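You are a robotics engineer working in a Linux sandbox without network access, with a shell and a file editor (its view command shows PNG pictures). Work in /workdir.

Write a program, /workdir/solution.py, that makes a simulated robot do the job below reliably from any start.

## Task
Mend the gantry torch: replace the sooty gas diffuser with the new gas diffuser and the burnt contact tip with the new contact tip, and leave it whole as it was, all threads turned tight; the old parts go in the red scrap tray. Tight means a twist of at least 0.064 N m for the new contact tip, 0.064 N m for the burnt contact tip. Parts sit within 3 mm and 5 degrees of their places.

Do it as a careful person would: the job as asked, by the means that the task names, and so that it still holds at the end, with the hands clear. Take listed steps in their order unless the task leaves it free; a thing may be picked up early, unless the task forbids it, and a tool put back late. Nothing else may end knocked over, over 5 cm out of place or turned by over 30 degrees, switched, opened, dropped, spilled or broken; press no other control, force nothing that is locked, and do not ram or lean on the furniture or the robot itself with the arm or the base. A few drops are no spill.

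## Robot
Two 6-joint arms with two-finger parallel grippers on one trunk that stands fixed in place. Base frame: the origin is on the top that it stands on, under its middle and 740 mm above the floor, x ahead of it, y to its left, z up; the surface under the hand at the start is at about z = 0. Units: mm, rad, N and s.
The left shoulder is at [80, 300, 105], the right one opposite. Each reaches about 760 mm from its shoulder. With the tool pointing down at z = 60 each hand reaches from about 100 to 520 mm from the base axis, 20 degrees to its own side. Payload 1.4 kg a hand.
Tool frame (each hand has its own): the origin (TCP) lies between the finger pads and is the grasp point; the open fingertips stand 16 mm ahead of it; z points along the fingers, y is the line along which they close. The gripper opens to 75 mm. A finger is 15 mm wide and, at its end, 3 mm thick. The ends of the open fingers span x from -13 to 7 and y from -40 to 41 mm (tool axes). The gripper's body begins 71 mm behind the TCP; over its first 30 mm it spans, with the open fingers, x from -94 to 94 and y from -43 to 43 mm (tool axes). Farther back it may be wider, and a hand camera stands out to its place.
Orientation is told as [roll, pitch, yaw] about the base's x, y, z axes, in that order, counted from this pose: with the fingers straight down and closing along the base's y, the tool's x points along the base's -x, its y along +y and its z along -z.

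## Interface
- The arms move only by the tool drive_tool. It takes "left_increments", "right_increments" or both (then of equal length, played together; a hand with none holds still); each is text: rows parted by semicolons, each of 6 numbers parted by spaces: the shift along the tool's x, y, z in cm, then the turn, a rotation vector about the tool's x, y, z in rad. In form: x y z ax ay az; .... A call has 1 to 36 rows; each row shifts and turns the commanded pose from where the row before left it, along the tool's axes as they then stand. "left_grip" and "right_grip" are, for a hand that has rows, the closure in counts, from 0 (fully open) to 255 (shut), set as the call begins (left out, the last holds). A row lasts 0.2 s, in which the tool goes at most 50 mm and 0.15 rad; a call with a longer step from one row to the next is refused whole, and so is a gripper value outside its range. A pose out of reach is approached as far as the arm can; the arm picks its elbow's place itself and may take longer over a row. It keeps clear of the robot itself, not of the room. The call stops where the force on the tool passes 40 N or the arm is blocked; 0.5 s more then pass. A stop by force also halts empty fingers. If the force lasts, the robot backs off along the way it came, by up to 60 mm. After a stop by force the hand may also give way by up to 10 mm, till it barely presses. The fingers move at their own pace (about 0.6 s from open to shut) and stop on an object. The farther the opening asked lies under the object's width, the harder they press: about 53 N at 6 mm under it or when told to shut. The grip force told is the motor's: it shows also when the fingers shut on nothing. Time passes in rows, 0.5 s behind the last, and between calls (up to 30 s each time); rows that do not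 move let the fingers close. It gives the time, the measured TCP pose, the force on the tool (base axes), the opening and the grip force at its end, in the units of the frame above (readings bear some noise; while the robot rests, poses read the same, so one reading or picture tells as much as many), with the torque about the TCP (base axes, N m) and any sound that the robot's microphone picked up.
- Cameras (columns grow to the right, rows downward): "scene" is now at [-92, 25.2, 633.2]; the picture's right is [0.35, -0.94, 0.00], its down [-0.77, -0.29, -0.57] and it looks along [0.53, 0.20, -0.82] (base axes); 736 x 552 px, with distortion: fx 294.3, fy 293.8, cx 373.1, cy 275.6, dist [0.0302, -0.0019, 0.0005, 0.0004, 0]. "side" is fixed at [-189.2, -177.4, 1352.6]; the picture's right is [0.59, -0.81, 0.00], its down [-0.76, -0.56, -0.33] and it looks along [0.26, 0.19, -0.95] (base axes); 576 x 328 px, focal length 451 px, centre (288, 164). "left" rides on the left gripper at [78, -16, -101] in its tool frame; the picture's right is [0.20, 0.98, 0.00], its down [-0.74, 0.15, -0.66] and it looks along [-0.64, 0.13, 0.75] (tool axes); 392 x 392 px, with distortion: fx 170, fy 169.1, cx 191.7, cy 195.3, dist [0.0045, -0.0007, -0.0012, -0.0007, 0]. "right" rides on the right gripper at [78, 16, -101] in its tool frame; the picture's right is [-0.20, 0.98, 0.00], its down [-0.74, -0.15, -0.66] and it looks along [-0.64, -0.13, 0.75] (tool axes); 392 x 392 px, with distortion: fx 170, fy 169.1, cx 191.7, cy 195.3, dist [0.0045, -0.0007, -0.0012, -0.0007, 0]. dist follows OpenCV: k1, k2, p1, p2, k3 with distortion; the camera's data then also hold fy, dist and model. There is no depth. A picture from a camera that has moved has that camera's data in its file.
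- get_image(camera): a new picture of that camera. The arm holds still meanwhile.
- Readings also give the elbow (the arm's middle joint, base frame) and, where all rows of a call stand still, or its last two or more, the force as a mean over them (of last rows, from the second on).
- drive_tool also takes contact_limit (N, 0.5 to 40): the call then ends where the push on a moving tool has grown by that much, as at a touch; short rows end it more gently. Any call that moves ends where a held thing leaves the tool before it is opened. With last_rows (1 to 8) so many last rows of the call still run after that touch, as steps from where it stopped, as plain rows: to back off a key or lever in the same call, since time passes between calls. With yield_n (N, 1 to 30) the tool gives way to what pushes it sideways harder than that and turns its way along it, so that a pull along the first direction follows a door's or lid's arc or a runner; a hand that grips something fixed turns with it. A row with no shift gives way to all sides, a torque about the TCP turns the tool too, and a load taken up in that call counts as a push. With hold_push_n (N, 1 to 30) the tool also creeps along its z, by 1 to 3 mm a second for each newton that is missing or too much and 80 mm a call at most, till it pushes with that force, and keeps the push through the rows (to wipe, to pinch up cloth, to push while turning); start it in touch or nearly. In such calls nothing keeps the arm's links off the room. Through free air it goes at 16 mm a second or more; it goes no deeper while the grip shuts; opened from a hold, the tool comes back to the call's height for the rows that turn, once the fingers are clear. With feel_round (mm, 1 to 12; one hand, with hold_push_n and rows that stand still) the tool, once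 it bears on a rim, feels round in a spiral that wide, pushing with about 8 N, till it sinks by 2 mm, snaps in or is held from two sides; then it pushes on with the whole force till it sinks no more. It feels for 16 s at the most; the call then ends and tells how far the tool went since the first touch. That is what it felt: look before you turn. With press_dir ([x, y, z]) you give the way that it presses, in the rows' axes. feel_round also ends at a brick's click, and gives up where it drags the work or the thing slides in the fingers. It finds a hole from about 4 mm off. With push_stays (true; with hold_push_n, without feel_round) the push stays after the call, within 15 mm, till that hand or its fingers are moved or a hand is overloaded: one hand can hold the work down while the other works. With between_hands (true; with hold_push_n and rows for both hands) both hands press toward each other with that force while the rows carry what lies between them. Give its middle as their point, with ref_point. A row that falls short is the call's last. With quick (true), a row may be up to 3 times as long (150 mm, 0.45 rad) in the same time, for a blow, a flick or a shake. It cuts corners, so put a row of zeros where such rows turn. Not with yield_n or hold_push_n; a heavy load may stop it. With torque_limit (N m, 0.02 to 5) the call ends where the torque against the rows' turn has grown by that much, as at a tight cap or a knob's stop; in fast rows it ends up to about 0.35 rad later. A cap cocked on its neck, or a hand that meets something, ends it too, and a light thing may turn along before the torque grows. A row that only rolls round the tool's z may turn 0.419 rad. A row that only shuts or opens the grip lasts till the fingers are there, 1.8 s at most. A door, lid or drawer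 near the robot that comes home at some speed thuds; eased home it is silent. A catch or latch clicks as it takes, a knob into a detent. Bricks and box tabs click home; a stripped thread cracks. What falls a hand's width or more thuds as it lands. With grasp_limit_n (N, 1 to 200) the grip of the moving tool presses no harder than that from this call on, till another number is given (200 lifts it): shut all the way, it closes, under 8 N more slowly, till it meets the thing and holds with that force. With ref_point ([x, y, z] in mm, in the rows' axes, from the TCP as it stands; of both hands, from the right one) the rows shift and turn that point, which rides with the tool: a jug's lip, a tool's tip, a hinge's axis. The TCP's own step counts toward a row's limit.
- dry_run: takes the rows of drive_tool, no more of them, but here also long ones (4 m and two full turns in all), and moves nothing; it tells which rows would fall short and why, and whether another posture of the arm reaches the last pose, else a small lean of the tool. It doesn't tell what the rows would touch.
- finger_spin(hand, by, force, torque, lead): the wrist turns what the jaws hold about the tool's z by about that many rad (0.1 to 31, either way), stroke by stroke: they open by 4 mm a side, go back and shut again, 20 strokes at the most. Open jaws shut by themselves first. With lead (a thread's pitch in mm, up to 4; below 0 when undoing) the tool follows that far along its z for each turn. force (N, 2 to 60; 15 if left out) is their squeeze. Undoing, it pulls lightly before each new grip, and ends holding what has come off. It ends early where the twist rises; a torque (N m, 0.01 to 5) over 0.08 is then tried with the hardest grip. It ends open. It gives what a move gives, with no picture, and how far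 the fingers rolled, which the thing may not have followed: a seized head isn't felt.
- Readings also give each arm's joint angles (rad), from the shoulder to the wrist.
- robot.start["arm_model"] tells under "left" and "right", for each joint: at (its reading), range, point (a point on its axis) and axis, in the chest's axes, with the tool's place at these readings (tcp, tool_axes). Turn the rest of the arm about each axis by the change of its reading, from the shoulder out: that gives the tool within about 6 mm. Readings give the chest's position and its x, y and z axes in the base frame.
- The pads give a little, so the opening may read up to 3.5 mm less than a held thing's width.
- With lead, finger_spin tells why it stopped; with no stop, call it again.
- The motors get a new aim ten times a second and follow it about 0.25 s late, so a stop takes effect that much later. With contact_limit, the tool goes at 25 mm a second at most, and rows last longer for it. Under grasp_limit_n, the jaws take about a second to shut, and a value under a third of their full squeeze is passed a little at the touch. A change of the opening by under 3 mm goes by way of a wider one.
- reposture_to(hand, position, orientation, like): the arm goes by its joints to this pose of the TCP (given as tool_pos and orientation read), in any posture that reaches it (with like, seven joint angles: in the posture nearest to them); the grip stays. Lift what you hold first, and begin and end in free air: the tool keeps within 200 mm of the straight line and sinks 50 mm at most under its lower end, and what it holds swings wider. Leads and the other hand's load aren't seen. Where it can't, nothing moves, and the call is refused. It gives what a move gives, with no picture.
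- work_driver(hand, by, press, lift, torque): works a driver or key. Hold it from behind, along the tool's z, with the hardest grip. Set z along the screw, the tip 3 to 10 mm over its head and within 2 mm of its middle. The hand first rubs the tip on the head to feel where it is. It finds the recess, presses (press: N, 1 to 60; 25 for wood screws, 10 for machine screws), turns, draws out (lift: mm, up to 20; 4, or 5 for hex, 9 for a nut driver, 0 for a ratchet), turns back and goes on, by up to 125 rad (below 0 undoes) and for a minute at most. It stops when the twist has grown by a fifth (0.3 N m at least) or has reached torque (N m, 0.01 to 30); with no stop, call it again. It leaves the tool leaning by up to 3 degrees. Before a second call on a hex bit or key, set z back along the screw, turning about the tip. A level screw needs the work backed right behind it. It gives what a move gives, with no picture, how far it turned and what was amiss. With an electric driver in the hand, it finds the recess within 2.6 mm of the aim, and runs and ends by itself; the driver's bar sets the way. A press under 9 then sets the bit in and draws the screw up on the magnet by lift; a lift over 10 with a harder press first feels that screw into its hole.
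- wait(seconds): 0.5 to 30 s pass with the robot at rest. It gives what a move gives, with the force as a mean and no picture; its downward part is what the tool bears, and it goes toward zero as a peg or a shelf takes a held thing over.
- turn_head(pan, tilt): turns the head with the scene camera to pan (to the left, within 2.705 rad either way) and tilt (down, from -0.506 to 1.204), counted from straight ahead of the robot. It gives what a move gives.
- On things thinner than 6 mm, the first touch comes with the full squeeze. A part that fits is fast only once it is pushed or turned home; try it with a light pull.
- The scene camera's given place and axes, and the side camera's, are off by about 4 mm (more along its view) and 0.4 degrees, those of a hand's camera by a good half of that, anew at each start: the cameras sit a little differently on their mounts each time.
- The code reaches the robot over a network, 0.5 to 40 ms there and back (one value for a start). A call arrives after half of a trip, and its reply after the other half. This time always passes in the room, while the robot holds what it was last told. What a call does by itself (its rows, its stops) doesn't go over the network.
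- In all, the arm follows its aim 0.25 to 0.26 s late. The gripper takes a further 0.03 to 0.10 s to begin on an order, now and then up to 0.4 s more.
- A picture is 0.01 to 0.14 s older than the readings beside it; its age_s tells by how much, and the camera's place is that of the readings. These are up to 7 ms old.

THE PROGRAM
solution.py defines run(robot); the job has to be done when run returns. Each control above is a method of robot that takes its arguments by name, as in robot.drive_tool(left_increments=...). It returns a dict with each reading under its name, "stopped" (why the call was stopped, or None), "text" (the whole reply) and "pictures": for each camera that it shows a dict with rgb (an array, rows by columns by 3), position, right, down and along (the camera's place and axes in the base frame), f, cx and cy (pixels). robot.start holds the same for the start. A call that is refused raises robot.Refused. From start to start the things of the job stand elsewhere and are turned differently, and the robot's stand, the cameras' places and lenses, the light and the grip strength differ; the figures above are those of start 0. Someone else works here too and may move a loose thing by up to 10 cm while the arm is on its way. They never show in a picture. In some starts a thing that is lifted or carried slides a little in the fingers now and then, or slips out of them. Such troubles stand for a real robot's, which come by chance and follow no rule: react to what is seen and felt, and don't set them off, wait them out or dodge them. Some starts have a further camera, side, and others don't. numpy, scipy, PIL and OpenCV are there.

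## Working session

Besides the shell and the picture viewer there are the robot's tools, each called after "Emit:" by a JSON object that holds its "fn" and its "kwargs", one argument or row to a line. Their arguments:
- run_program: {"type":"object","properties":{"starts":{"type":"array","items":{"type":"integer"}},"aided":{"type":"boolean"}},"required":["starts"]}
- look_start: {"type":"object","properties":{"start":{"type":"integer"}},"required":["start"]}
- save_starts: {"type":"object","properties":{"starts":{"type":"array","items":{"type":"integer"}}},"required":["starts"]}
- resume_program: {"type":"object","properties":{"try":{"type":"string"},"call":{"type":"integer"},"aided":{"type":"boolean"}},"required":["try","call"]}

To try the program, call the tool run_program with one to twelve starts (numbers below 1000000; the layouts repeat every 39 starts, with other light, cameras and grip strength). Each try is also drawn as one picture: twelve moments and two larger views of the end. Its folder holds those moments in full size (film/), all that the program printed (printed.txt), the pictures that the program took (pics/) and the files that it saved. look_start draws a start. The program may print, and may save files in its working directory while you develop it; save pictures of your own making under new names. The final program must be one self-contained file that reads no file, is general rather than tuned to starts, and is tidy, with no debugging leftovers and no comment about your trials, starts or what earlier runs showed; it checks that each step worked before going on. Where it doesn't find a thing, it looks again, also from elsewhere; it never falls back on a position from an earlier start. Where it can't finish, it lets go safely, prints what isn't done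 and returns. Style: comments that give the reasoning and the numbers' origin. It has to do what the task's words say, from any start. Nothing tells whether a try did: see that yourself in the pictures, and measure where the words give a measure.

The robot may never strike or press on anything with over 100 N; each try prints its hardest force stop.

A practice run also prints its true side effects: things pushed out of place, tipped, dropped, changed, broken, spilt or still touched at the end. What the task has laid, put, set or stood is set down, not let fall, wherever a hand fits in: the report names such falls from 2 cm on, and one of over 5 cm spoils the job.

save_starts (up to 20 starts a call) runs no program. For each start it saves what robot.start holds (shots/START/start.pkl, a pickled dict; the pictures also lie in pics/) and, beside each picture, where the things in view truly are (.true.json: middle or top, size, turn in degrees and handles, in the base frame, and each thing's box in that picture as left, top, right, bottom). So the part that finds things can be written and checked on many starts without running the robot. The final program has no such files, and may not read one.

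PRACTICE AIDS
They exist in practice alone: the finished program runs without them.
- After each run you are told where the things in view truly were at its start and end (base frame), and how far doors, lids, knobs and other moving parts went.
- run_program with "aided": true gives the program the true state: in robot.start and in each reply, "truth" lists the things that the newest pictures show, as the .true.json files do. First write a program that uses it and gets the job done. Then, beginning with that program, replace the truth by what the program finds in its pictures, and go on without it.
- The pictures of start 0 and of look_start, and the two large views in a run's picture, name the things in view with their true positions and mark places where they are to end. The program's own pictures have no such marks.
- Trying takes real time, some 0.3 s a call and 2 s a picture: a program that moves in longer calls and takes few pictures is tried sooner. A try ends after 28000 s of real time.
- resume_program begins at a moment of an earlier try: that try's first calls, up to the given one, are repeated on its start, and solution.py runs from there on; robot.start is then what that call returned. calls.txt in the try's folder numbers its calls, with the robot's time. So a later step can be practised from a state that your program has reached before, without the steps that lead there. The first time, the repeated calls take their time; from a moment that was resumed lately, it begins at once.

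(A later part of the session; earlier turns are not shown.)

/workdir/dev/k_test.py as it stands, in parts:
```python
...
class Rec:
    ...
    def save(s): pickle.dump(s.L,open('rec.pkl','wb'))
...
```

View /workdir/pics/chk81.png

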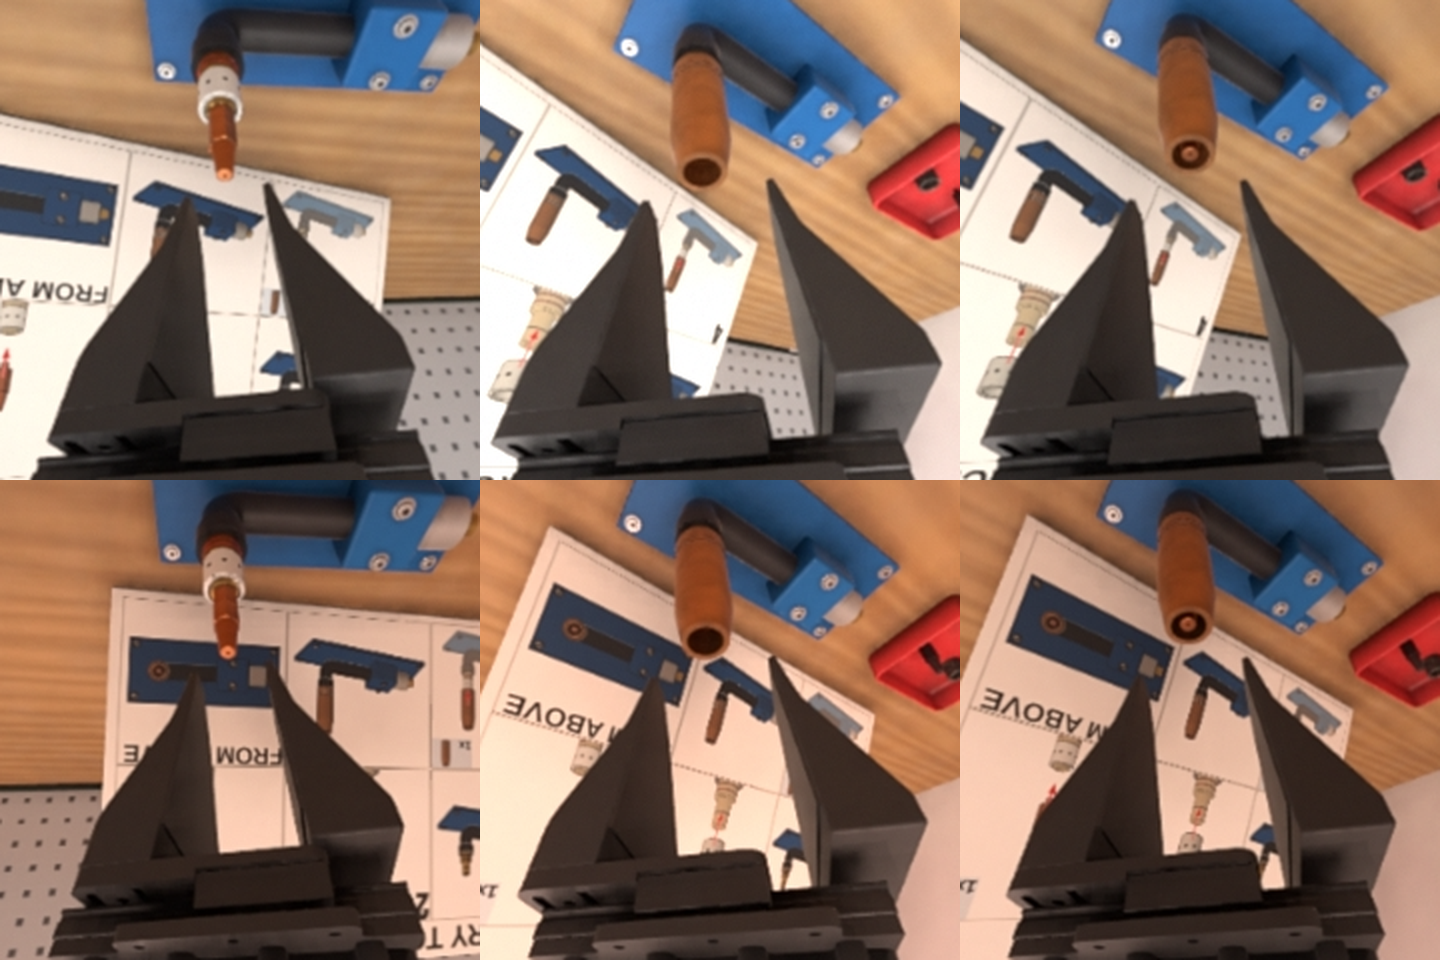

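Emit:
{"fn": "run_program", "kwargs": {
  "starts": [1041,1044,1047,1050,1053,1056,1059,1062,1065,1068,1071,1074]
}}

```text
start 1041: the program ran to its end; ended at 956 s after 450 calls; force stops 0; side effects: none; picture: runs/082_start1041/film.png
truly, at the start (base frame, mm): new gas diffuser middle [357.0, -194.0, 10.0], turned 85.0 degrees; new contact tip middle [238.0, -217.0, 23.0], turned -18.0 degrees; long copper nozzle middle [280.0, -40.0, 103.0], turned -90.0 degrees; scrap top [270.0, 260.0, 4.0], turned -90.0 degrees; red scrap tray middle [270.0, 260.0, 16.0], turned -90.0 degrees; leaflet middle [507.0, 95.0, 133.0], turned -100.0 degrees
truly, at the end (base frame, mm): new gas diffuser middle [280.0, -40.0, 89.0], turned 115.0 degrees; new contact tip middle [280.0, -40.0, 117.0], turned 4.0 degrees; long copper nozzle middle [280.0, -40.0, 103.0], turned -91.0 degrees; sooty gas diffuser middle [273.0, 291.0, 14.0], turned -30.0 degrees; burnt contact tip middle [274.0, 233.0, 27.0], turned 17.0 degrees; scrap top [271.0, 260.0, 4.0], turned -90.0 degrees; red scrap tray middle [271.0, 260.0, 16.0], turned -90.0 degrees; leaflet middle [507.0, 95.0, 133.0], turned -100.0 degrees
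The torch is mended.

start 1044: the program ran to its end; ended at 1052 s after 503 calls; force stops 0; side effects: none; picture: runs/082_start1044/film.png
truly, at the start (base frame, mm): new gas diffuser middle [196.0, -216.0, 10.0], turned 108.0 degrees; new contact tip middle [241.0, -206.0, 23.0], turned -5.0 degrees; long copper nozzle middle [280.0, -140.0, 103.0], turned -90.0 degrees; scrap top [270.0, 160.0, 4.0], turned -90.0 degrees; leaflet middle [504.0, -181.0, 133.0], turned -72.0 degrees; red scrap tray middle [270.0, 160.0, 16.0], turned -90.0 degrees
truly, at the end (base frame, mm): new gas diffuser middle [280.0, -140.0, 89.0], turned 168.0 degrees; new contact tip middle [280.0, -140.0, 117.0], turned 45.0 degrees; long copper nozzle middle [280.0, -140.0, 103.0], turned -91.0 degrees; sooty gas diffuser middle [270.0, 159.0, 14.0], turned -58.0 degrees; burnt contact tip middle [270.0, 129.0, 27.0], turned 0.0 degrees; scrap top [270.0, 160.0, 4.0], turned -90.0 degrees; red scrap tray middle [270.0, 160.0, 16.0], turned -90.0 degrees; leaflet middle [504.0, -181.0, 133.0], turned -72.0 degrees
The torch is mended.

start 1047: the program ran to its end; ended at 953 s after 439 calls; force stops 0; side effects: none; picture: runs/082_start1047/film.png
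truly, at the start (base frame, mm): new gas diffuser middle [118.0, -148.0, 10.0], turned -20.0 degrees; new contact tip middle [31.0, -119.0, 23.0], turned -138.0 degrees; long copper nozzle middle [180.0, -40.0, 103.0], turned -90.0 degrees; burnt contact tip middle [180.0, -40.0, 117.0], turned -90.0 degrees; scrap top [170.0, 260.0, 4.0], turned -90.0 degrees; leaflet middle [380.0, 47.0, 133.0], turned -92.0 degrees; red scrap tray middle [170.0, 260.0, 16.0], turned -90.0 degrees
truly, at the end (base frame, mm): new gas diffuser middle [180.0, -40.0, 89.0], turned 10.0 degrees; new contact tip middle [180.0, -40.0, 117.0], turned 144.0 degrees; long copper nozzle middle [180.0, -40.0, 103.0], turned -90.0 degrees; sooty gas diffuser middle [173.0, 263.0, 14.0], turned -104.0 degrees; burnt contact tip middle [172.0, 234.0, 27.0], turned -14.0 degrees; scrap top [170.0, 260.0, 4.0], turned -90.0 degrees; red scrap tray middle [170.0, 260.0, 16.0], turned -90.0 degrees; leaflet middle [378.0, 48.0, 133.0], turned -91.0 degrees
The torch is mended.

start 1050: the program ran to its end; ended at 911 s after 435 calls; force stops 0; side effects: none; picture: runs/082_start1050/film.png
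truly, at the start (base frame, mm): new gas diffuser middle [146.0, -40.0, 10.0], turned -111.0 degrees; new contact tip middle [256.0, -231.0, 23.0], turned 104.0 degrees; long copper nozzle middle [280.0, -40.0, 103.0], turned -90.0 degrees; scrap top [270.0, 260.0, 4.0], turned -90.0 degrees; red scrap tray middle [270.0, 260.0, 16.0], turned -90.0 degrees; leaflet middle [519.0, 70.0, 133.0], turned -99.0 degrees
truly, at the end (base frame, mm): long copper nozzle middle [280.0, -40.0, 103.0], turned -91.0 degrees; sooty gas diffuser middle [274.0, 292.0, 14.0], turned -29.0 degrees; burnt contact tip middle [274.0, 231.0, 27.0], turned 2.0 degrees; scrap top [271.0, 260.0, 4.0], turned -90.0 degrees; red scrap tray middle [271.0, 260.0, 16.0], turned -90.0 degrees
The torch is mended.

start 1053: the program ran to its end; ended at 1066 s after 512 calls; force stops 0; side effects: none; picture: runs/082_start1053/film.png
truly, at the start (base frame, mm): new gas diffuser middle [242.0, -202.0, 10.0], turned 155.0 degrees; new contact tip middle [310.0, -40.0, 23.0], turned -57.0 degrees; long copper nozzle middle [280.0, 60.0, 103.0], turned -90.0 degrees; burnt contact tip middle [280.0, 60.0, 117.0], turned -90.0 degrees; scrap top [270.0, 360.0, 4.0], turned -90.0 degrees; red scrap tray middle [270.0, 360.0, 16.0], turned -90.0 degrees; leaflet middle [486.0, 87.0, 133.0], turned -86.0 degrees
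truly, at the end (base frame, mm): new gas diffuser middle [280.0, 60.0, 89.0], turned -161.0 degrees; new contact tip middle [280.0, 60.0, 117.0], turned -72.0 degrees; long copper nozzle middle [280.0, 60.0, 103.0], turned -88.0 degrees; sooty gas diffuser middle [271.0, 389.0, 14.0], turned 30.0 degrees; burnt contact tip middle [269.0, 358.0, 27.0], turned 16.0 degrees; scrap top [270.0, 360.0, 4.0], turned -90.0 degrees; red scrap tray middle [270.0, 360.0, 16.0], turned -90.0 degrees; leaflet middle [486.0, 87.0, 133.0], turned -86.0 degrees
The torch is mended.

start 1056: the program ran to its end; ended at 1066 s after 521 calls; force stops 0; side effects: none; picture: runs/082_start1056/film.png
truly, at the start (base frame, mm): new gas diffuser middle [437.0, -233.0, 10.0], turned -138.0 degrees; new contact tip middle [328.0, -123.0, 23.0], turned 144.0 degrees; long copper nozzle middle [280.0, -40.0, 103.0], turned -90.0 degrees; scrap top [270.0, 260.0, 4.0], turned -90.0 degrees; red scrap tray middle [270.0, 260.0, 16.0], turned -90.0 degrees; leaflet middle [448.0, 128.0, 133.0], turned -86.0 degrees
truly, at the end (base frame, mm): new gas diffuser middle [280.0, -40.0, 89.0], turned 178.0 degrees; new contact tip middle [280.0, -40.0, 117.0], turned 132.0 degrees; long copper nozzle middle [280.0, -40.0, 103.0], turned -90.0 degrees; sooty gas diffuser middle [275.0, 289.0, 14.0], turned -91.0 degrees; burnt contact tip middle [272.0, 230.0, 27.0], turned 17.0 degrees; scrap top [274.0, 259.0, 4.0], turned -90.0 degrees; red scrap tray middle [274.0, 259.0, 16.0], turned -90.0 degrees; leaflet middle [448.0, 128.0, 133.0], turned -86.0 degrees
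The torch is mended.

start 1059: the program ran to its end; ended at 925 s after 447 calls; force stops 0; side effects: none; picture: runs/082_start1059/film.png
truly, at the start (base frame, mm): new gas diffuser middle [153.0, -72.0, 10.0], turned -24.0 degrees; new contact tip middle [283.0, -249.0, 23.0], turned -56.0 degrees; long copper nozzle middle [280.0, -140.0, 103.0], turned -90.0 degrees; scrap top [270.0, 160.0, 4.0], turned -90.0 degrees; red scrap tray middle [270.0, 160.0, 16.0], turned -90.0 degrees; leaflet middle [512.0, 4.0, 133.0], turned -105.0 degrees
truly, at the end (base frame, mm): new gas diffuser middle [280.0, -140.0, 89.0], turned -54.0 degrees; new contact tip middle [280.0, -140.0, 117.0], turned -14.0 degrees; long copper nozzle middle [280.0, -140.0, 103.0], turned -91.0 degrees; sooty gas diffuser middle [273.0, 164.0, 14.0], turned -44.0 degrees; burnt contact tip middle [268.0, 129.0, 27.0], turned -1.0 degrees; scrap top [270.0, 160.0, 4.0], turned -90.0 degrees; red scrap tray middle [270.0, 160.0, 16.0], turned -90.0 degrees
The torch is mended.

start 1062: the program ran to its end; ended at 979 s after 455 calls; force stops 0; side effects: none; picture: runs/082_start1062/film.png
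truly, at the start (base frame, mm): new gas diffuser middle [112.0, -119.0, 10.0], turned -53.0 degrees; new contact tip middle [290.0, -189.0, 23.0], turned -83.0 degrees; long copper nozzle middle [280.0, -40.0, 103.0], turned -90.0 degrees; burnt contact tip middle [280.0, -40.0, 117.0], turned -90.0 degrees; scrap top [270.0, 260.0, 4.0], turned -90.0 degrees; red scrap tray middle [270.0, 260.0, 16.0], turned -90.0 degrees; leaflet middle [512.0, 71.0, 133.0], turned -75.0 degrees
truly, at the end (base frame, mm): new gas diffuser middle [280.0, -40.0, 89.0], turned -34.0 degrees; new contact tip middle [280.0, -40.0, 117.0], turned -110.0 degrees; long copper nozzle middle [280.0, -40.0, 103.0], turned -91.0 degrees; sooty gas diffuser middle [272.0, 290.0, 14.0], turned -93.0 degrees; burnt contact tip middle [269.0, 232.0, 27.0], turned 13.0 degrees; scrap top [272.0, 259.0, 4.0], turned -90.0 degrees; red scrap tray middle [272.0, 259.0, 16.0], turned -90.0 degrees
The torch is mended.

start 1065: the program ran to its end; ended at 1157 s after 544 calls; force stops 0; side effects: none; picture: runs/082_start1065/film.png
truly, at the start (base frame, mm): new gas diffuser middle [91.0, -148.0, 10.0], turned 175.0 degrees; new contact tip middle [176.0, -408.0, 23.0], turned 4.0 degrees; long copper nozzle middle [230.0, -140.0, 103.0], turned -90.0 degrees; scrap top [220.0, 160.0, 4.0], turned -90.0 degrees; leaflet middle [459.0, -160.0, 133.0], turned -85.0 degrees; red scrap tray middle [220.0, 160.0, 16.0], turned -90.0 degrees
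truly, at the end (base frame, mm): new contact tip middle [230.0, -140.0, 117.0], turned 35.0 degrees; long copper nozzle middle [230.0, -140.0, 103.0], turned -90.0 degrees; sooty gas diffuser middle [222.0, 190.0, 14.0], turned -89.0 degrees; burnt contact tip middle [225.0, 131.0, 27.0], turned -105.0 degrees; scrap top [220.0, 160.0, 4.0], turned -90.0 degrees; red scrap tray middle [220.0, 160.0, 16.0], turned -90.0 degrees; leaflet middle [459.0, -160.0, 133.0], turned -85.0 degrees
The torch is mended.

start 1068: the program ran to its end; ended at 959 s after 452 calls; force stops 0; side effects: none; picture: runs/082_start1068/film.png
truly, at the start (base frame, mm): new gas diffuser middle [158.0, -36.0, 10.0], turned 58.0 degrees; new contact tip middle [379.0, -206.0, 23.0], turned -18.0 degrees; long copper nozzle middle [280.0, -40.0, 103.0], turned -90.0 degrees; scrap top [270.0, 260.0, 4.0], turned -90.0 degrees; red scrap tray middle [270.0, 260.0, 16.0], turned -90.0 degrees; leaflet middle [514.0, 21.0, 133.0], turned -94.0 degrees
truly, at the end (base frame, mm): new gas diffuser middle [280.0, -40.0, 89.0], turned 74.0 degrees; new contact tip middle [280.0, -40.0, 117.0], turned 10.0 degrees; long copper nozzle middle [280.0, -40.0, 103.0], turned -91.0 degrees; sooty gas diffuser middle [274.0, 289.0, 14.0], turned -32.0 degrees; burnt contact tip middle [271.0, 230.0, 27.0], turned 0.0 degrees; scrap top [274.0, 259.0, 4.0], turned -90.0 degrees; red scrap tray middle [274.0, 259.0, 16.0], turned -90.0 degrees
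The torch is mended.

start 1071: the program ran to its end; ended at 962 s after 465 calls; force stops 0; side effects: none; picture: runs/082_start1071/film.png
truly, at the start (base frame, mm): new gas diffuser middle [147.0, 19.0, 10.0], turned -36.0 degrees; new contact tip middle [186.0, -28.0, 23.0], turned -94.0 degrees; long copper nozzle middle [280.0, -90.0, 103.0], turned -90.0 degrees; scrap top [270.0, 210.0, 4.0], turned -90.0 degrees; red scrap tray middle [270.0, 210.0, 16.0], turned -90.0 degrees; leaflet middle [500.0, 43.0, 133.0], turned -78.0 degrees
truly, at the end (base frame, mm): new gas diffuser middle [280.0, -90.0, 89.0], turned -61.0 degrees; new contact tip middle [280.0, -90.0, 117.0], turned -116.0 degrees; long copper nozzle middle [280.0, -89.0, 103.0], turned -90.0 degrees; sooty gas diffuser middle [272.0, 240.0, 14.0], turned -44.0 degrees; burnt contact tip middle [271.0, 183.0, 27.0], turned -120.0 degrees; scrap top [270.0, 210.0, 4.0], turned -90.0 degrees; red scrap tray middle [270.0, 210.0, 16.0], turned -90.0 degrees
The torch is mended.

start 1074: the program ran to its end; ended at 947 s after 446 calls; force stops 0; side effects: none; picture: runs/082_start1074/film.png
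truly, at the start (base frame, mm): new gas diffuser middle [147.0, 83.0, 10.0], turned 8.0 degrees; new contact tip middle [347.0, -121.0, 23.0], turned 115.0 degrees; long copper nozzle middle [280.0, 10.0, 103.0], turned -90.0 degrees; scrap top [270.0, 310.0, 4.0], turned -90.0 degrees; red scrap tray middle [270.0, 310.0, 16.0], turned -90.0 degrees; leaflet middle [503.0, 37.0, 133.0], turned -83.0 degrees
truly, at the end (base frame, mm): new gas diffuser middle [280.0, 10.0, 89.0], turned 21.0 degrees; new contact tip middle [280.0, 10.0, 117.0], turned 130.0 degrees; long copper nozzle middle [280.0, 9.0, 103.0], turned -89.0 degrees; sooty gas diffuser middle [271.0, 284.0, 14.0], turned -16.0 degrees; burnt contact tip middle [267.0, 342.0, 27.0], turned 29.0 degrees; scrap top [270.0, 310.0, 4.0], turned -90.0 degrees; red scrap tray middle [270.0, 310.0, 16.0], turned -90.0 degrees
The torch is mended.
```

```bash
cd /workdir/runs; cat > /workdir/dev/chk.py <<'E'
import sys,glob,os
from PIL import Image
ds=sys.argv[1:]
W=Image.new('RGB',(3*420,len(ds)*420))
for j,d in enumerate(ds):
    fs=sorted(glob.glob(f'/workdir/runs/{d}/pics/*.png'),key=lambda f:int(os.path.basename(f).split('_')[0]))
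    sc=[i for i,f in enumerate(fs) if 'scene' in f]
    hand=[i for i,f in enumerate(fs) if 'scene' not in f and 'side' not in f]
    last=hand[-1]
    cut=max(i for i in sc if i<last-3)
    before=max(i for i in hand if i<cut)
    for i,k in enumerate([before,hand[-2],last]):
        print(d,os.path.basename(fs[k]))
        W.paste(Image.open(fs[k]).convert('RGB').crop((66,46,326,306)).resize((420,420),Image.LANCZOS),(i*420,j*420))
W.save('/workdir/pics/chk.png')
E
python3 /workdir/dev/chk.py 082_start1050 082_start1065
```

```text
082_start1050 426_right.png
082_start1050 464_right.png
082_start1050 478_right.png
082_start1065 543_right.png
082_start1065 581_right.png
082_start1065 593_right.png
```

View /workdir/pics/chk.png

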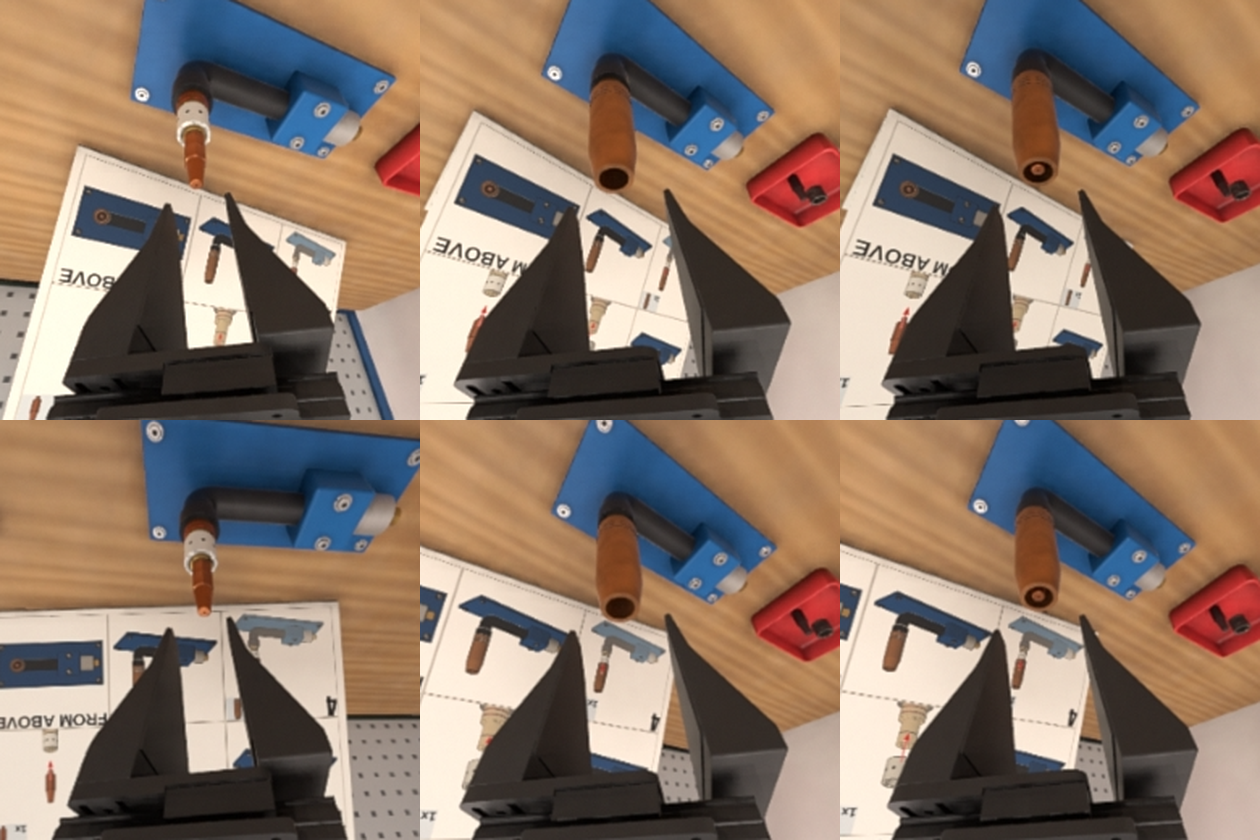

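View /workdir/runs/082_start1047/film.png

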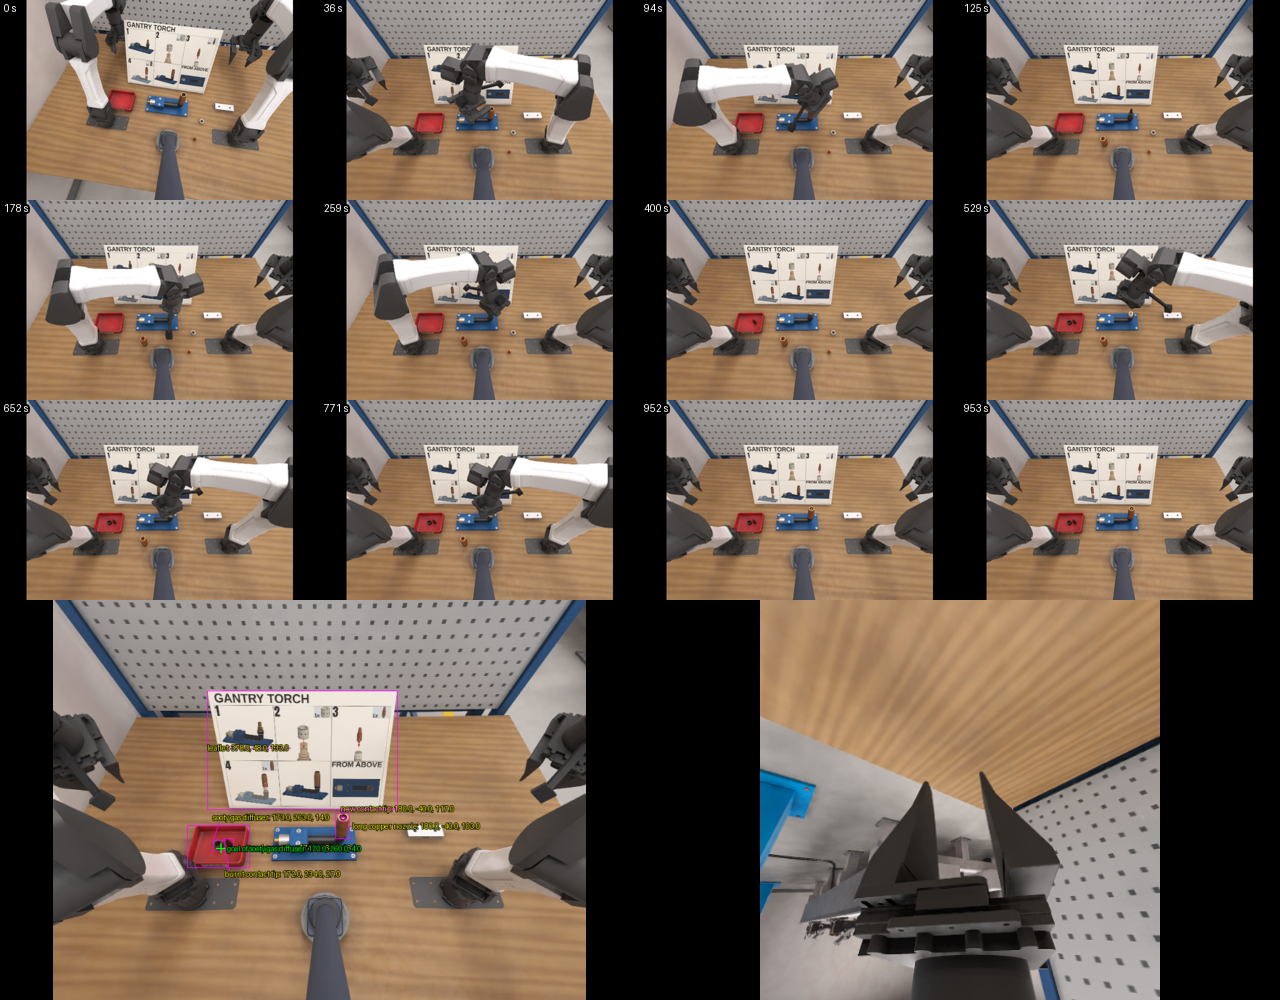

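```bash
cd /workdir/runs; ls 082_start1047 082_start1047/film; ls 082_start1047/pics | head -20; head -20 082_start1047/calls.txt | cut -c1-220; for d in *_start*; do s=${d##*start}; s=${s%%_*}; if [ $((s % 39)) -eq 33 ] 2>/dev/null; then echo $d; fi; done; grep -n "def " ../dev/k_cell.py ../dev/k_room.py ../dev/k_steps.py
```

```text
082_start1047:
calls.txt
film
film.png
pics
printed.txt
solution.py

082_start1047/film:
00_0s.png
01_36s.png
02_94s.png
03_125s.png
04_178s.png
05_259s.png
06_400s.png
07_529s.png
08_652s.png
09_771s.png
10_952s.png
11_953s.png
000_left.json
000_left.png
000_right.json
000_right.png
000_scene.json
000_scene.png
000_side.json
000_side.png
010_scene.json
010_scene.png
014_right.json
014_right.png
018_right.json
018_right.png
023_right.json
023_right.png
032_left.json
032_left.png
036_left.json
036_left.png
1 3.2 s drive_tool
2 3.9 s reposture_to
3 6.3 s drive_tool
4 9.4 s drive_tool
5 10.1 s reposture_to
6 12.5 s drive_tool
7 13.6 s turn_head
8 13.7 s get_image
9 14.8 s dry_run
10 22.0 s drive_tool
11 22.0 s get_image
12 22.4 s dry_run
13 27.7 s drive_tool
14 27.7 s get_image
15 28.2 s dry_run
16 35.9 s drive_tool
17 37.5 s drive_tool
18 37.5 s get_image
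19 37.7 s dry_run
20 45.5 s drive_tool
024_start33
026_start33
042_start72
045_start111
052_start150
073_start657
076_start852
080_start852
082_start1047
../dev/k_cell.py:11:    def __init__(self, robot):
../dev/k_cell.py:34:    def placed(self, *without):
../dev/k_cell.py:37:    def solids(self, arm, *without):
../dev/k_cell.py:42:    def room(self, arm, *without):
../dev/k_cell.py:50:    def in_tray(self, part):
../dev/k_cell.py:54:    def on_bench(self, place):
../dev/k_cell.py:58:    def shown(self, view, arm, thing, *riders):
../dev/k_cell.py:90:    def sees(self, view, thing, arm=None):
../dev/k_cell.py:107:    def share_seen(self, view, part, frame):
../dev/k_cell.py:115:    def head_picture(self):
../dev/k_cell.py:119:    def set_up(self):
../dev/k_cell.py:145:    def survey(self, view=None):
../dev/k_cell.py:157:    def free_spots(self, arm, part):
../dev/k_cell.py:175:    def spheres(self, arm):
../dev/k_cell.py:179:    def travel(self, arm, hand, *then, margin=0.0, slack=0.0):
../dev/k_cell.py:190:    def park(self):
../dev/k_cell.py:207:    def vantage(self, arm, target, height, used=(), margin=0.0):
../dev/k_cell.py:225:    def look(self, arm):
../dev/k_cell.py:231:    def sight_torch(self, arm, view):
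../dev/k_cell.py:240:        def edges(torch, reach):
../dev/k_cell.py:255:    def calibrate(self, arm):
../dev/k_cell.py:273:    def search(self, thing, maybe_mounted=False):
../dev/k_cell.py:277:        def on_torch(view):
../dev/k_cell.py:300:    def confirm(self, thing, used):
../dev/k_room.py:12:    def __init__(self, frame, low, high, half=(0, 0), radius=0.0, berth=12.0):
../dev/k_room.py:16:    def spans(self, place):
../dev/k_room.py:19:    def outline(self):
../dev/k_room.py:39:def robot_solids(base):
../dev/k_room.py:49:def arm_solids(arm):
../dev/k_room.py:57:def finger_spheres():
../dev/k_room.py:73:def hand_spheres(name, opening):
../dev/k_room.py:89:def in_range(link, slack=0.03):
../dev/k_room.py:93:def is_parked(arm):
../dev/k_room.py:100:    def __init__(self, arm, solids):
../dev/k_room.py:106:    def gaps(self, spheres):
../dev/k_room.py:115:    def gaps_at(self, link, spheres):
../dev/k_room.py:122:    def cost(self, hand, spheres, margin=0.0):
../dev/k_room.py:135:    def hides(self, place, hand):
../dev/k_room.py:140:    def upper_arm_hides(self, place, hand):
../dev/k_room.py:145:    def shows_plate(self, hand):
../dev/k_room.py:151:    def aloft(self, link, radius):
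../dev/k_room.py:156:    def route(self, goal, spheres, margin=0.0):
../dev/k_steps.py:24:    def turning_plans(self, part, way_round, goals=None):
../dev/k_steps.py:39:    def holds_fast(self, arm):
../dev/k_steps.py:47:    def swing_back(self, plan, arc):
../dev/k_steps.py:51:    def unscrew(self, part, goals):
../dev/k_steps.py:73:    def tighten(self, part):
../dev/k_steps.py:79:        def twist_at(hand):
../dev/k_steps.py:115:    def foot_height(self, arm):
../dev/k_steps.py:118:    def tries(self, arm, entry, depth, twist=0.0):
../dev/k_steps.py:149:    def leave_mounted(self, arm):
../dev/k_steps.py:154:    def slide_on(self, arm, entry):
../dev/k_steps.py:167:    def start_thread(self, arm):
../dev/k_steps.py:175:    def press_home(self, part):
../dev/k_steps.py:199:    def locate(self, part):
../dev/k_steps.py:211:    def uncover(self, part):
../dev/k_steps.py:223:    def face_torch(self):
../dev/k_steps.py:229:    def check_on_torch(self, arm, part, expected):
../dev/k_steps.py:236:    def holder_bare(self, view):
../dev/k_steps.py:243:    def take_nozzle_off(self):
../dev/k_steps.py:262:    def tray_spots(self, arm, part):
../dev/k_steps.py:268:    def scrap(self, part):
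../dev/k_steps.py:275:        def goals(arm):
../dev/k_steps.py:296:    def check_scrapped(self, arm, part):
../dev/k_steps.py:306:    def fit_diffuser(self):
../dev/k_steps.py:316:    def fit_tip(self):
../dev/k_steps.py:324:    def fit_nozzle(self):
../dev/k_steps.py:340:    def finish(self):
../dev/k_steps.py:346:    def recover(self):
../dev/k_steps.py:373:    def prepare(self):
../dev/k_steps.py:383:    def attempt(self, name, step):
../dev/k_steps.py:395:    def run(self):
```

```bash
cd /workdir/runs/082_start1047; python3 -c "
import cv2,glob,numpy as np,json
fs=sorted(glob.glob('pics/*scene.png'))[1:]
a=cv2.imread(fs[0],0).astype(np.float32)
print(a.shape)
for f in fs:
    b=cv2.imread(f,0).astype(np.float32)
    out=[]
    for (x0,y0,x1,y1) in [(205,115,300,200),(400,115,490,200),(230,230,320,295)]:
        w=cv2.createHanningWindow((x1-x0,y1-y0),cv2.CV_32F)
        s,r=cv2.phaseCorrelate(a[y0:y1,x0:x1].copy(),b[y0:y1,x0:x1].copy(),w)
        out.append((round(s[0],2),round(s[1],2)))
    print(f,out)
"; sed -n 119,156p ../../dev/k_cell.py; sed -n 175,224p ../../dev/k_cell.py
```

```text
(552, 736)
pics/010_scene.png [(0.0, 0.0), (0.0, 0.0), (0.0, 0.0)]
pics/044_scene.png [(-0.04, 0.05), (-0.02, 0.02), (-0.03, 0.07)]
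pics/072_scene.png [(-0.03, 0.04), (-0.0, 0.02), (-0.02, 0.05)]
pics/073_scene.png [(-0.02, 0.04), (-0.02, 0.03), (0.0, 0.06)]
pics/209_scene.png [(-0.03, 0.04), (-0.02, 0.06), (-0.02, 0.06)]
pics/230_scene.png [(-0.03, 0.04), (-0.01, 0.03), (-0.0, 0.07)]
pics/265_scene.png [(-0.03, 0.05), (-0.02, 0.03), (-0.03, 0.06)]
pics/434_scene.png [(-0.03, 0.04), (-0.02, 0.01), (-0.03, 0.07)]
pics/487_scene.png [(-0.02, 0.05), (-0.0, 0.01), (0.0, 0.05)]
pics/488_scene.png [(-0.03, 0.03), (0.0, 0.03), (-0.02, 0.05)]
    def set_up(self):
        """Clears the head camera's view and ties the world frame to the torch."""
        for arm in self.arms:
            # A hand may begin just in front of the leaflet or just beside it. So it first
            # goes outward and a little back, and only then all the way back and up.
            arm.take(arm.reply)
            aside = pose((-25, 55 * SIDE[arm.name], 0)) @ arm.hand
            arm.move(aside, arm.shoulder @ hand_at((205, 65 * SIDE[arm.name], 85), 0, 0.3))
            arm.get_in_step()
            arm.follow(np.linspace(arm.link, PARKED[arm.name], 6)[1:])
        for pan in 0, 0.4, -0.4:
            self.robot.turn_head(pan=pan, tilt=1.0)
            view = self.head_picture()
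            torch = find_torch(view)
            if torch is not None:
                break
        else:
            raise Trouble("the torch is not to be seen")
        self.head = inverse(torch)
        self.base = inverse(pose(torch[:3, 3] * FLAT, turn(UP * turn_of(torch[:3, :3])[2])))
        self.fixtures = TORCH + robot_solids(self.base)
        for arm in self.arms:
            arm.shoulder = self.base @ arm.shoulder_in_base
        view.frame = self.head @ view.frame
        self.survey(view)

    def survey(self, view=None):
        """Finds the leaflet and all loose things afresh. What is not seen is taken to have stayed."""
        if view is None:
            self.park()
            view = self.head_picture()
            view.frame = self.head @ view.frame
        self.overview = view
        self.leaflet = find_leaflet(view, self.on_bench) or self.leaflet
        loose = [thing for thing in self.things if not thing.mounted
                 and all(thing is not arm.load for arm in self.arms)]
        return [thing for thing in loose if self.sees(view, thing)]

    def spheres(self, arm):
        spheres = hand_spheres(arm.name, arm.opening)
        return np.vstack([spheres, arm.load.spheres(arm.held)]) if arm.load else spheres

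    def travel(self, arm, hand, *then, margin=0.0, slack=0.0):
        """Takes the hand to a pose if there is a way, also on to the poses `then` and `slack`
        mm round the last of them, for the corrections to come."""
        path = self.room(arm).route(arm.angles_for(hand), self.spheres(arm), margin)
        around = [pose(shift) @ last for last in then[-1:] for shift in circle(-slack * UP, slack, 4)[0]]
        if path is None or not arm.allows(path, [*then, *around]):
            return False
        arm.trail.append([*path[::-1], arm.link])
        arm.follow(path)
        return True

    def park(self):
        """Where no direct way is found, an arm goes back the way it came until there is one."""
        for arm in self.arms:
            while not is_parked(arm):
                path = self.room(arm).route(PARKED[arm.name], self.spheres(arm))
                if path is not None and arm.allows(path, []):
                    arm.follow(path)
                    # Over many rows the command drifts; that shows as a miss beyond friction's.
                    if abs(arm.link - path[-1]).max() > 0.035:
                        arm.get_in_step()
                        arm.follow(path[-1:])
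                    break
                if not arm.trail:
                    raise Trouble(f"the {arm.name} arm has no way back")
                arm.follow(arm.trail.pop())
            arm.trail.clear()

    def vantage(self, arm, target, height, used=(), margin=0.0):
        """Takes the hand to where its camera has the target well clear of the fingers, from a
        heading far from the `used` ones. False if it can't."""
        room, spheres, options = self.room(arm), self.spheres(arm), []
        # The picture is free from -0.15 to 0.65 rad off the fingers' direction.
        for lean, slant, drop in product((0.32, 0.45, 0.6), (0.3, 0.17, 0.05), (0, 35)):
            eye = (hand_at((height - drop) * UP, 0, lean) @ arm.mount)[:3, 3]
            back = eye[0] + eye[2] * np.tan(lean + slant)
            for heading in HEADINGS:
                hand = hand_at(target + (height - drop) * UP - back * turn(UP * heading)[:, 0], heading, lean)
                novelty = min([abs(wrapped(heading - other)) for other in used] + [1.0])
                options.append((room.cost(hand, spheres, margin) + 8 * (lean - slant) + drop / 12 - 12 * novelty, hand))
        options = sorted((o for o in options if np.isfinite(o[0])), key=lambda option: option[0])
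        hands = (hand for _, hand in options if not room.upper_arm_hides(target, hand))
        return any(self.travel(arm, hand, margin=margin) for hand in islice(hands, 12))

    # -- the hand cameras
```

View /workdir/runs/082_start1047/pics/000_scene.png

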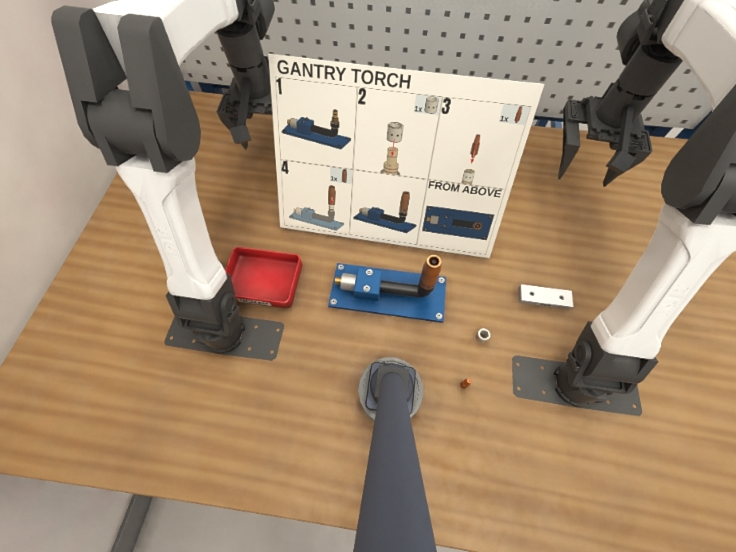

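Emit:
{"fn": "save_starts", "kwargs": {
  "starts": [1047,852,657,150]
}}

```text
shots/1047: start.pkl, pics/000_scene.true.json, pics/000_right.true.json, pics/000_left.true.json, pics/000_side.true.json
shots/852: start.pkl, pics/000_scene.true.json, pics/000_right.true.json, pics/000_left.true.json, pics/000_side.true.json
shots/657: start.pkl, pics/000_scene.true.json, pics/000_right.true.json, pics/000_left.true.json, pics/000_side.true.json
shots/150: start.pkl, pics/000_scene.true.json, pics/000_right.true.json, pics/000_left.true.json, pics/000_side.true.json
```

```bash
cd /workdir; ls shots | wc -l; ls shots | tr '\n' ' '; sed -n 1,175p dev/k_room.py; grep -n "def find_leaflet" -A48 dev/k_find.py; ls dev/*.py | tr '\n' ' '
```

```text
43
0 1 10 1047 11 12 13 14 15 150 16 17 18 19 2 20 21 22 23 24 25 26 27 28 29 3 30 31 32 33 34 35 36 37 38 4 5 6 657 7 8 852 9 from k_arm import *

# ---------------------------------------------------------------------------
# Room to move: the hand as spheres, everything else as solids
# ---------------------------------------------------------------------------


class Solid:
    """A prism along its frame's z whose section is a rectangle grown by a radius.
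    `berth` is how far the hand would like to stay from it."""

    def __init__(self, frame, low, high, half=(0, 0), radius=0.0, berth=12.0):
        self.frame, self.low, self.high = frame, low, high
        self.half, self.radius, self.berth = np.array(half, float), radius, berth

    def spans(self, place):
        return (abs(carry(inverse(self.frame), place)[:2]) < self.half).all()

    def outline(self):
        """Points on the surface, whose hull is the solid."""
        ring = circle((0, 0, 0), 1, 16)[0] @ turn(UP * 0.01)
        ring = ring * self.radius + np.sign(ring) * [*self.half, 0]
        heights = np.linspace(self.low, self.high, int((self.high - self.low) / 40) + 2)
        return carry(self.frame, (ring + heights[:, None, None] * UP).reshape(-1, 3))


BENCH = Solid(pose(), -50, 0, (2000, 2000), berth=0)
PLATE = Solid(pose((0, 65, 0)), 0, PLATE_TOP, (45, 105), berth=5)
BLACK_NECK = [Solid(along((0, 0, 27), LEFTWARD), 0, 80, radius=12),  # its level run
              Solid(pose(), 23, 50, radius=12.5),  # elbow
              Solid(pose(), 50, 65, radius=14)]  # collar
TORCH = [*BLACK_NECK,
         Solid(pose((0, 102, 0)), 0, 46, (25, 23)),  # clamp
         Solid(along((0, 0, 27), LEFTWARD), 124, 165, radius=17),  # hose nut
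         Solid(pose(), 65, 79, radius=11),  # the nozzle's seat
         Solid(pose(), 79, 101, radius=6.5)]  # the tip's holder


def robot_solids(base):
    """The head's post with its foot; each arm's shoulder, column and foot plate. The robot
    itself mostly refuses to bring a hand within some 30 mm of them."""
    return [Solid(base, 0, 30, radius=54, berth=20), Solid(base, 0, 150, radius=34, berth=35),
            Solid(base @ along((0, 0, 130), unit(np.array([-0.55, 0, 1]))), 0, 320, radius=30, berth=35),
            *(solid for foot in (base @ pose((60, y, 0)) for y in (300, -300)) for solid in (
                Solid(foot, 60, 150, radius=52, berth=35), Solid(foot, 0, 60, radius=39, berth=40),
                Solid(foot, 0, 2.5, (37, 103), berth=6)))]


def arm_solids(arm):
    """Upper arm, forearm and hand of an arm at rest."""
    hand, points, _ = arm.chain(arm.link)
    limbs = [Solid(along(a, unit(b - a)), -35, norm(b - a) + 35, radius=56, berth=30)
             for a, b in zip(points[1:3], points[2:4])]
    return limbs + [Solid(hand, -260, 16, (80, 50), 22, berth=35)]


def finger_spheres():
    """One finger, from its outline: x, distance out from the pad's face, z, radius."""
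    spheres = [(-88, 10, -61, 11), (-70, 10, -57, 11)]  # its root flares out along the rail
    for z in 14, 9, 3, -4, -12, -22, -34, -48, -62, -76:
        radius = np.interp(z, [-62, -45, -25, -15, 15], [32, 25, 13, 8, 2.5]) / 2
        back = np.interp(z, [-62, -26, -3, 15], [-70, -37, -21, -5.5]) + radius
        count = int((6 - radius - back) / max(1.3 * radius, 4)) + 2
        spheres += [(x, radius, z, radius) for x in np.linspace(back, 6 - radius, count)]
    return np.array(spheres)


FINGER = finger_spheres()
BODY = np.array([(x, y, -88, 26) for x in (-76, -46, -16) for y in (-26, 0, 26)]
                + [(-44, 0, -125, 40), (-44, 0, -166, 45), (-56, 0, -205, 58)], float)


def hand_spheres(name, opening):
    """Spheres (x, y, z, radius) round the fingers, the body and the camera on its stalk."""
    finger = FINGER + [0, opening / 2, 0, 0]
    camera = [(82, -16 * SIDE[name], -109, 25), (45, -12 * SIDE[name], -113, 14), (20, -8 * SIDE[name], -117, 14)]
    return np.vstack([finger, finger * [1, -1, 1, 1], BODY, camera])


# The joints' ranges, less what friction makes the command lead; the elbow stays a little bent.
LOWEST = np.array([-2.4, -1.4, 0.55, -1.46, -1.44, -1.99])
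HIGHEST = np.array([2.4, 1.9, 2.9, 1.47, 1.44, 1.99])
# Out of the head camera's view of the bench and of the other arm's way, yet inside the
# bench's edge, where a wall may stand.
PARKED = {name: backward(hand_at(turn(UP * 0.6 * side) @ [195, 0, 110], 0.6 * side, 0.3))
          for name, side in SIDE.items()}


def in_range(link, slack=0.03):
    return link is not None and (link > LOWEST - slack).all() and (link < HIGHEST + slack).all()


def is_parked(arm):
    return abs(arm.link - PARKED[arm.name]).max() < 0.06


class Room:
    """The solids round an arm, for judging its postures and finding ways between them."""

    def __init__(self, arm, solids):
        self.arm = arm
        self.into = np.array([inverse(solid.frame) for solid in solids])
        self.sizes = np.array([[*s.half, s.radius, s.low, s.high] for s in solids]).T[..., None]
        self.berth = np.array([solid.berth for solid in solids])

    def gaps(self, spheres):
        """Each solid's distance from the nearest of some spheres (x, y, z, radius)."""
        x, y, z = np.moveaxis(self.into[:, :3, :3] @ spheres[:, :3].T + self.into[:, :3, 3:], 1, 0)
        half_x, half_y, radius, low, high = self.sizes
        x, y, end = abs(x) - half_x, abs(y) - half_y, np.maximum(low - z, z - high)
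        side = np.hypot(np.maximum(x, 0), np.maximum(y, 0)) + np.minimum(np.maximum(x, y), 0) - radius
        distance = np.hypot(np.maximum(side, 0), np.maximum(end, 0)) + np.minimum(np.maximum(side, end), 0)
        return (distance - spheres[:, 3]).min(1)

    def gaps_at(self, link, spheres):
        """The same for the arm in a posture, with spheres that are given in its tool frame."""
        hand, points, axes = self.arm.chain(link)
        motor = points[4] + 75 * axes[4]  # that of the wrist's side swing juts out along its axis
        limbs = np.c_[[points[2], (points[2] + points[3]) / 2, points[3], motor], [55, 45, 45, 42]]
        return self.gaps(np.vstack([np.c_[carry(hand, spheres[:, :3]), spheres[:, 3]], limbs]))

    def cost(self, hand, spheres, margin=0.0):
        """How awkward a hand pose is: near solids, near the wrist's limits, far stretched or
        folded, or like one that has led to trouble."""
        link = self.arm.angles_for(hand)
        if not in_range(link, 0.03 if self.arm.load else 0):  # a part is never held just as planned
            return np.inf
        gaps = self.gaps_at(link, spheres) - margin
        if gaps.min() < -0.5:
            return np.inf
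        return (np.sum(np.maximum(self.berth - gaps, 0) ** 2 / (self.berth + 1)) + link[4] ** 2
                + 0.5 * link[5] ** 2 + 300 * max(link[3] - 1.32, 0) ** 2 + 8 * max(1.2 - link[2], 0) ** 2
                + 40 * max(link[2] - 2.45, 0) ** 2 + 8 * sum(abs(link - other).max() < 0.2 for other in self.arm.troubled))

    def hides(self, place, hand):
        """Whether a solid stands between a place and the camera of a hand."""
        sight = unit(self.arm.camera_on(hand)[:3, 3] - place)
        return self.gaps(np.c_[place + np.arange(20, 120, 5)[:, None] * sight, np.full(20, 5)]).min() < 0

    def upper_arm_hides(self, place, hand):
        _, points, _ = self.arm.chain(self.arm.angles_for(hand))
        sight = np.linspace(place, self.arm.camera_on(hand)[:3, 3], 20)
        return norm(np.linspace(points[1], points[2], 15)[:, None] - sight).min() < 45

    def shows_plate(self, hand):
        """Whether a hand's camera sees enough of the plate to measure the arm's errors. Its
        picture reaches 1.15 times the depth to each side, and the plate is 210 mm long."""
        x, y, depth = carry(inverse(self.arm.camera_on(hand)), PLATE.frame[:3, 3])
        return max(abs(x), abs(y)) < 1.5 * depth

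    def aloft(self, link, radius):
        """A posture with the same swing and roll that has the hand well above the torch."""
        high = backward(hand_at((radius, 0, 130), 0, 0.45))
        return np.array([link[0], *high[1:5], link[5]])

    def route(self, goal, spheres, margin=0.0):
        """Link angles from the present posture to another: straight if there is room, else
        level with the higher end, else aloft. Nothing is passed nearer than need be."""
        start = self.arm.link
        ends = np.minimum(self.gaps_at(start, spheres), self.gaps_at(goal, spheres))
        wanted = np.minimum(np.maximum(0.6 * self.berth, 18) + 0.6 * margin, ends) - 1
        hands = [self.arm.chain(link)[0] for link in (start, goal)]
        top = max(hand[2, 3] for hand in hands)
        stops = [[]] + [[self.arm.angles_for(raised(hand, top + more - hand[2, 3])) for hand in hands]
                        for more in (0, 25, 60)]
        stops += [vias for radius in (250, 200, 320) for vias in (
            [self.aloft(goal, radius)], [self.aloft(start, radius)],
            [self.aloft(start, radius), self.aloft(goal, radius)])]
        best = -np.inf, None
        for vias in stops:
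            if not all(map(in_range, vias)):
                continue
            corners = [start, *vias, goal]
            # Checked every 0.02 rad, some 8 mm of the hand; a row makes three such steps.
            path = np.vstack([np.linspace(a, b, 3 * int(abs(b - a).max() / 0.06) + 4)[1:]
329:def find_leaflet(view, possible):
330-    """The standing leaflet as a solid, from the straight line where its paper meets the wood."""
331-    redness, coolness, lightness = tones(view)
332-    paper = (coolness > 0.2) & (lightness > 0.1)
333-    bench = (abs(redness) < 0.1) & (abs(coolness) < 0.15)
334-    rows, columns = np.nonzero(paper[:-4] & ~paper[1:-3] & bench[4:])
335-    points = view.on_level(np.c_[columns, rows + 0.5], 0)
336-    points = points[[possible(point) for point in points]]
337-    best = 60, None, None  # its lower edge is some 150 pixels long, the rack's 40
338-    for angle in np.radians(np.arange(-60, 60, 0.5)):
339-        depths = points @ turn(UP * angle)[:, 0]
340-        on_line = abs(depths - depths[:, None]) < 3
341-        row = on_line[on_line.sum(1).argmax()]
342-        best = max(best, (row.sum(), angle, points[row]), key=lambda entry: entry[0])
343-    if best[1] is None:
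344-        return []
345-    rotation = turn(UP * best[1])
346-    depths, across, _ = (best[2] @ rotation).T
347-    across = across[abs(across - np.median(across)) < 0.65 * LEAFLET_WIDTH]
348-    frame = pose(rotation @ [depths.mean() - LEAFLET_LIP, (across.min() + across.max()) / 2, 0],
349-                 rotation @ turn(LEFTWARD * LEAFLET_LEAN))
350-    half_width = LEAFLET_WIDTH - min(np.ptp(across), LEAFLET_WIDTH) / 2  # allows for a hidden end
351-    return [Solid(frame @ pose(80 * AHEAD), -10, LEAFLET_HEIGHT + 6, (80, half_width), 6)]
dev/ba0.py dev/ba1.py dev/ba2.py dev/ba2g.py dev/ba3.py dev/base.py dev/build.py dev/cam.py dev/chk.py dev/crop.py dev/e.py dev/ed.py dev/fing.py dev/fit0.py dev/k_arm.py dev/k_cell.py dev/k_find.py dev/k_geom.py dev/k_job.py dev/k_room.py dev/k_steps.py dev/k_test.py dev/k_vis.py dev/kin0.py dev/play.py dev/plot.py dev/probe_col.py dev/probe_col2.py dev/probe_drop.py dev/probe_fuzz.py dev/probe_hide.py dev/probe_k.py dev/probe_press.py dev/probe_pull.py dev/probe_reach.py dev/probe_res.py dev/probe_side.py dev/probe_sites.py dev/probe_skew.py dev/sheet.py dev/show.py dev/sm.py dev/sol_cone.py dev/sol_wrap.py dev/solution_v1.py dev/solution_v2.py dev/solution_v3.py dev/solution_v4.py dev/solution_v5.py dev/solution_v6.py dev/solution_v7.py dev/t1.py dev/t10.py dev/t11.py dev/t12.py dev/t13.py dev/t14.py dev/t15.py dev/t16.py dev/t17.py dev/t18.py dev/t19.py dev/t2.py dev/t20.py dev/t21.py dev/t22.py dev/t23.py dev/t24.py dev/t25.py dev/t26.py dev/t27.py dev/t28.py dev/t29.py dev/t3.py dev/t30.py dev/t31.py dev/t32.py dev/t33.py dev/t34.py dev/t35.py dev/t36.py dev/t37.py dev/t38.py dev/t39.py dev/t4.py dev/t40.py dev/t41.py dev/t42.py dev/t43.py dev/t44.py dev/t45.py dev/t5.py dev/t6.py dev/t7.py dev/t8.py dev/t9.py dev/v.py dev/vis.py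 dev/wrap.py dev/x1.py 
```

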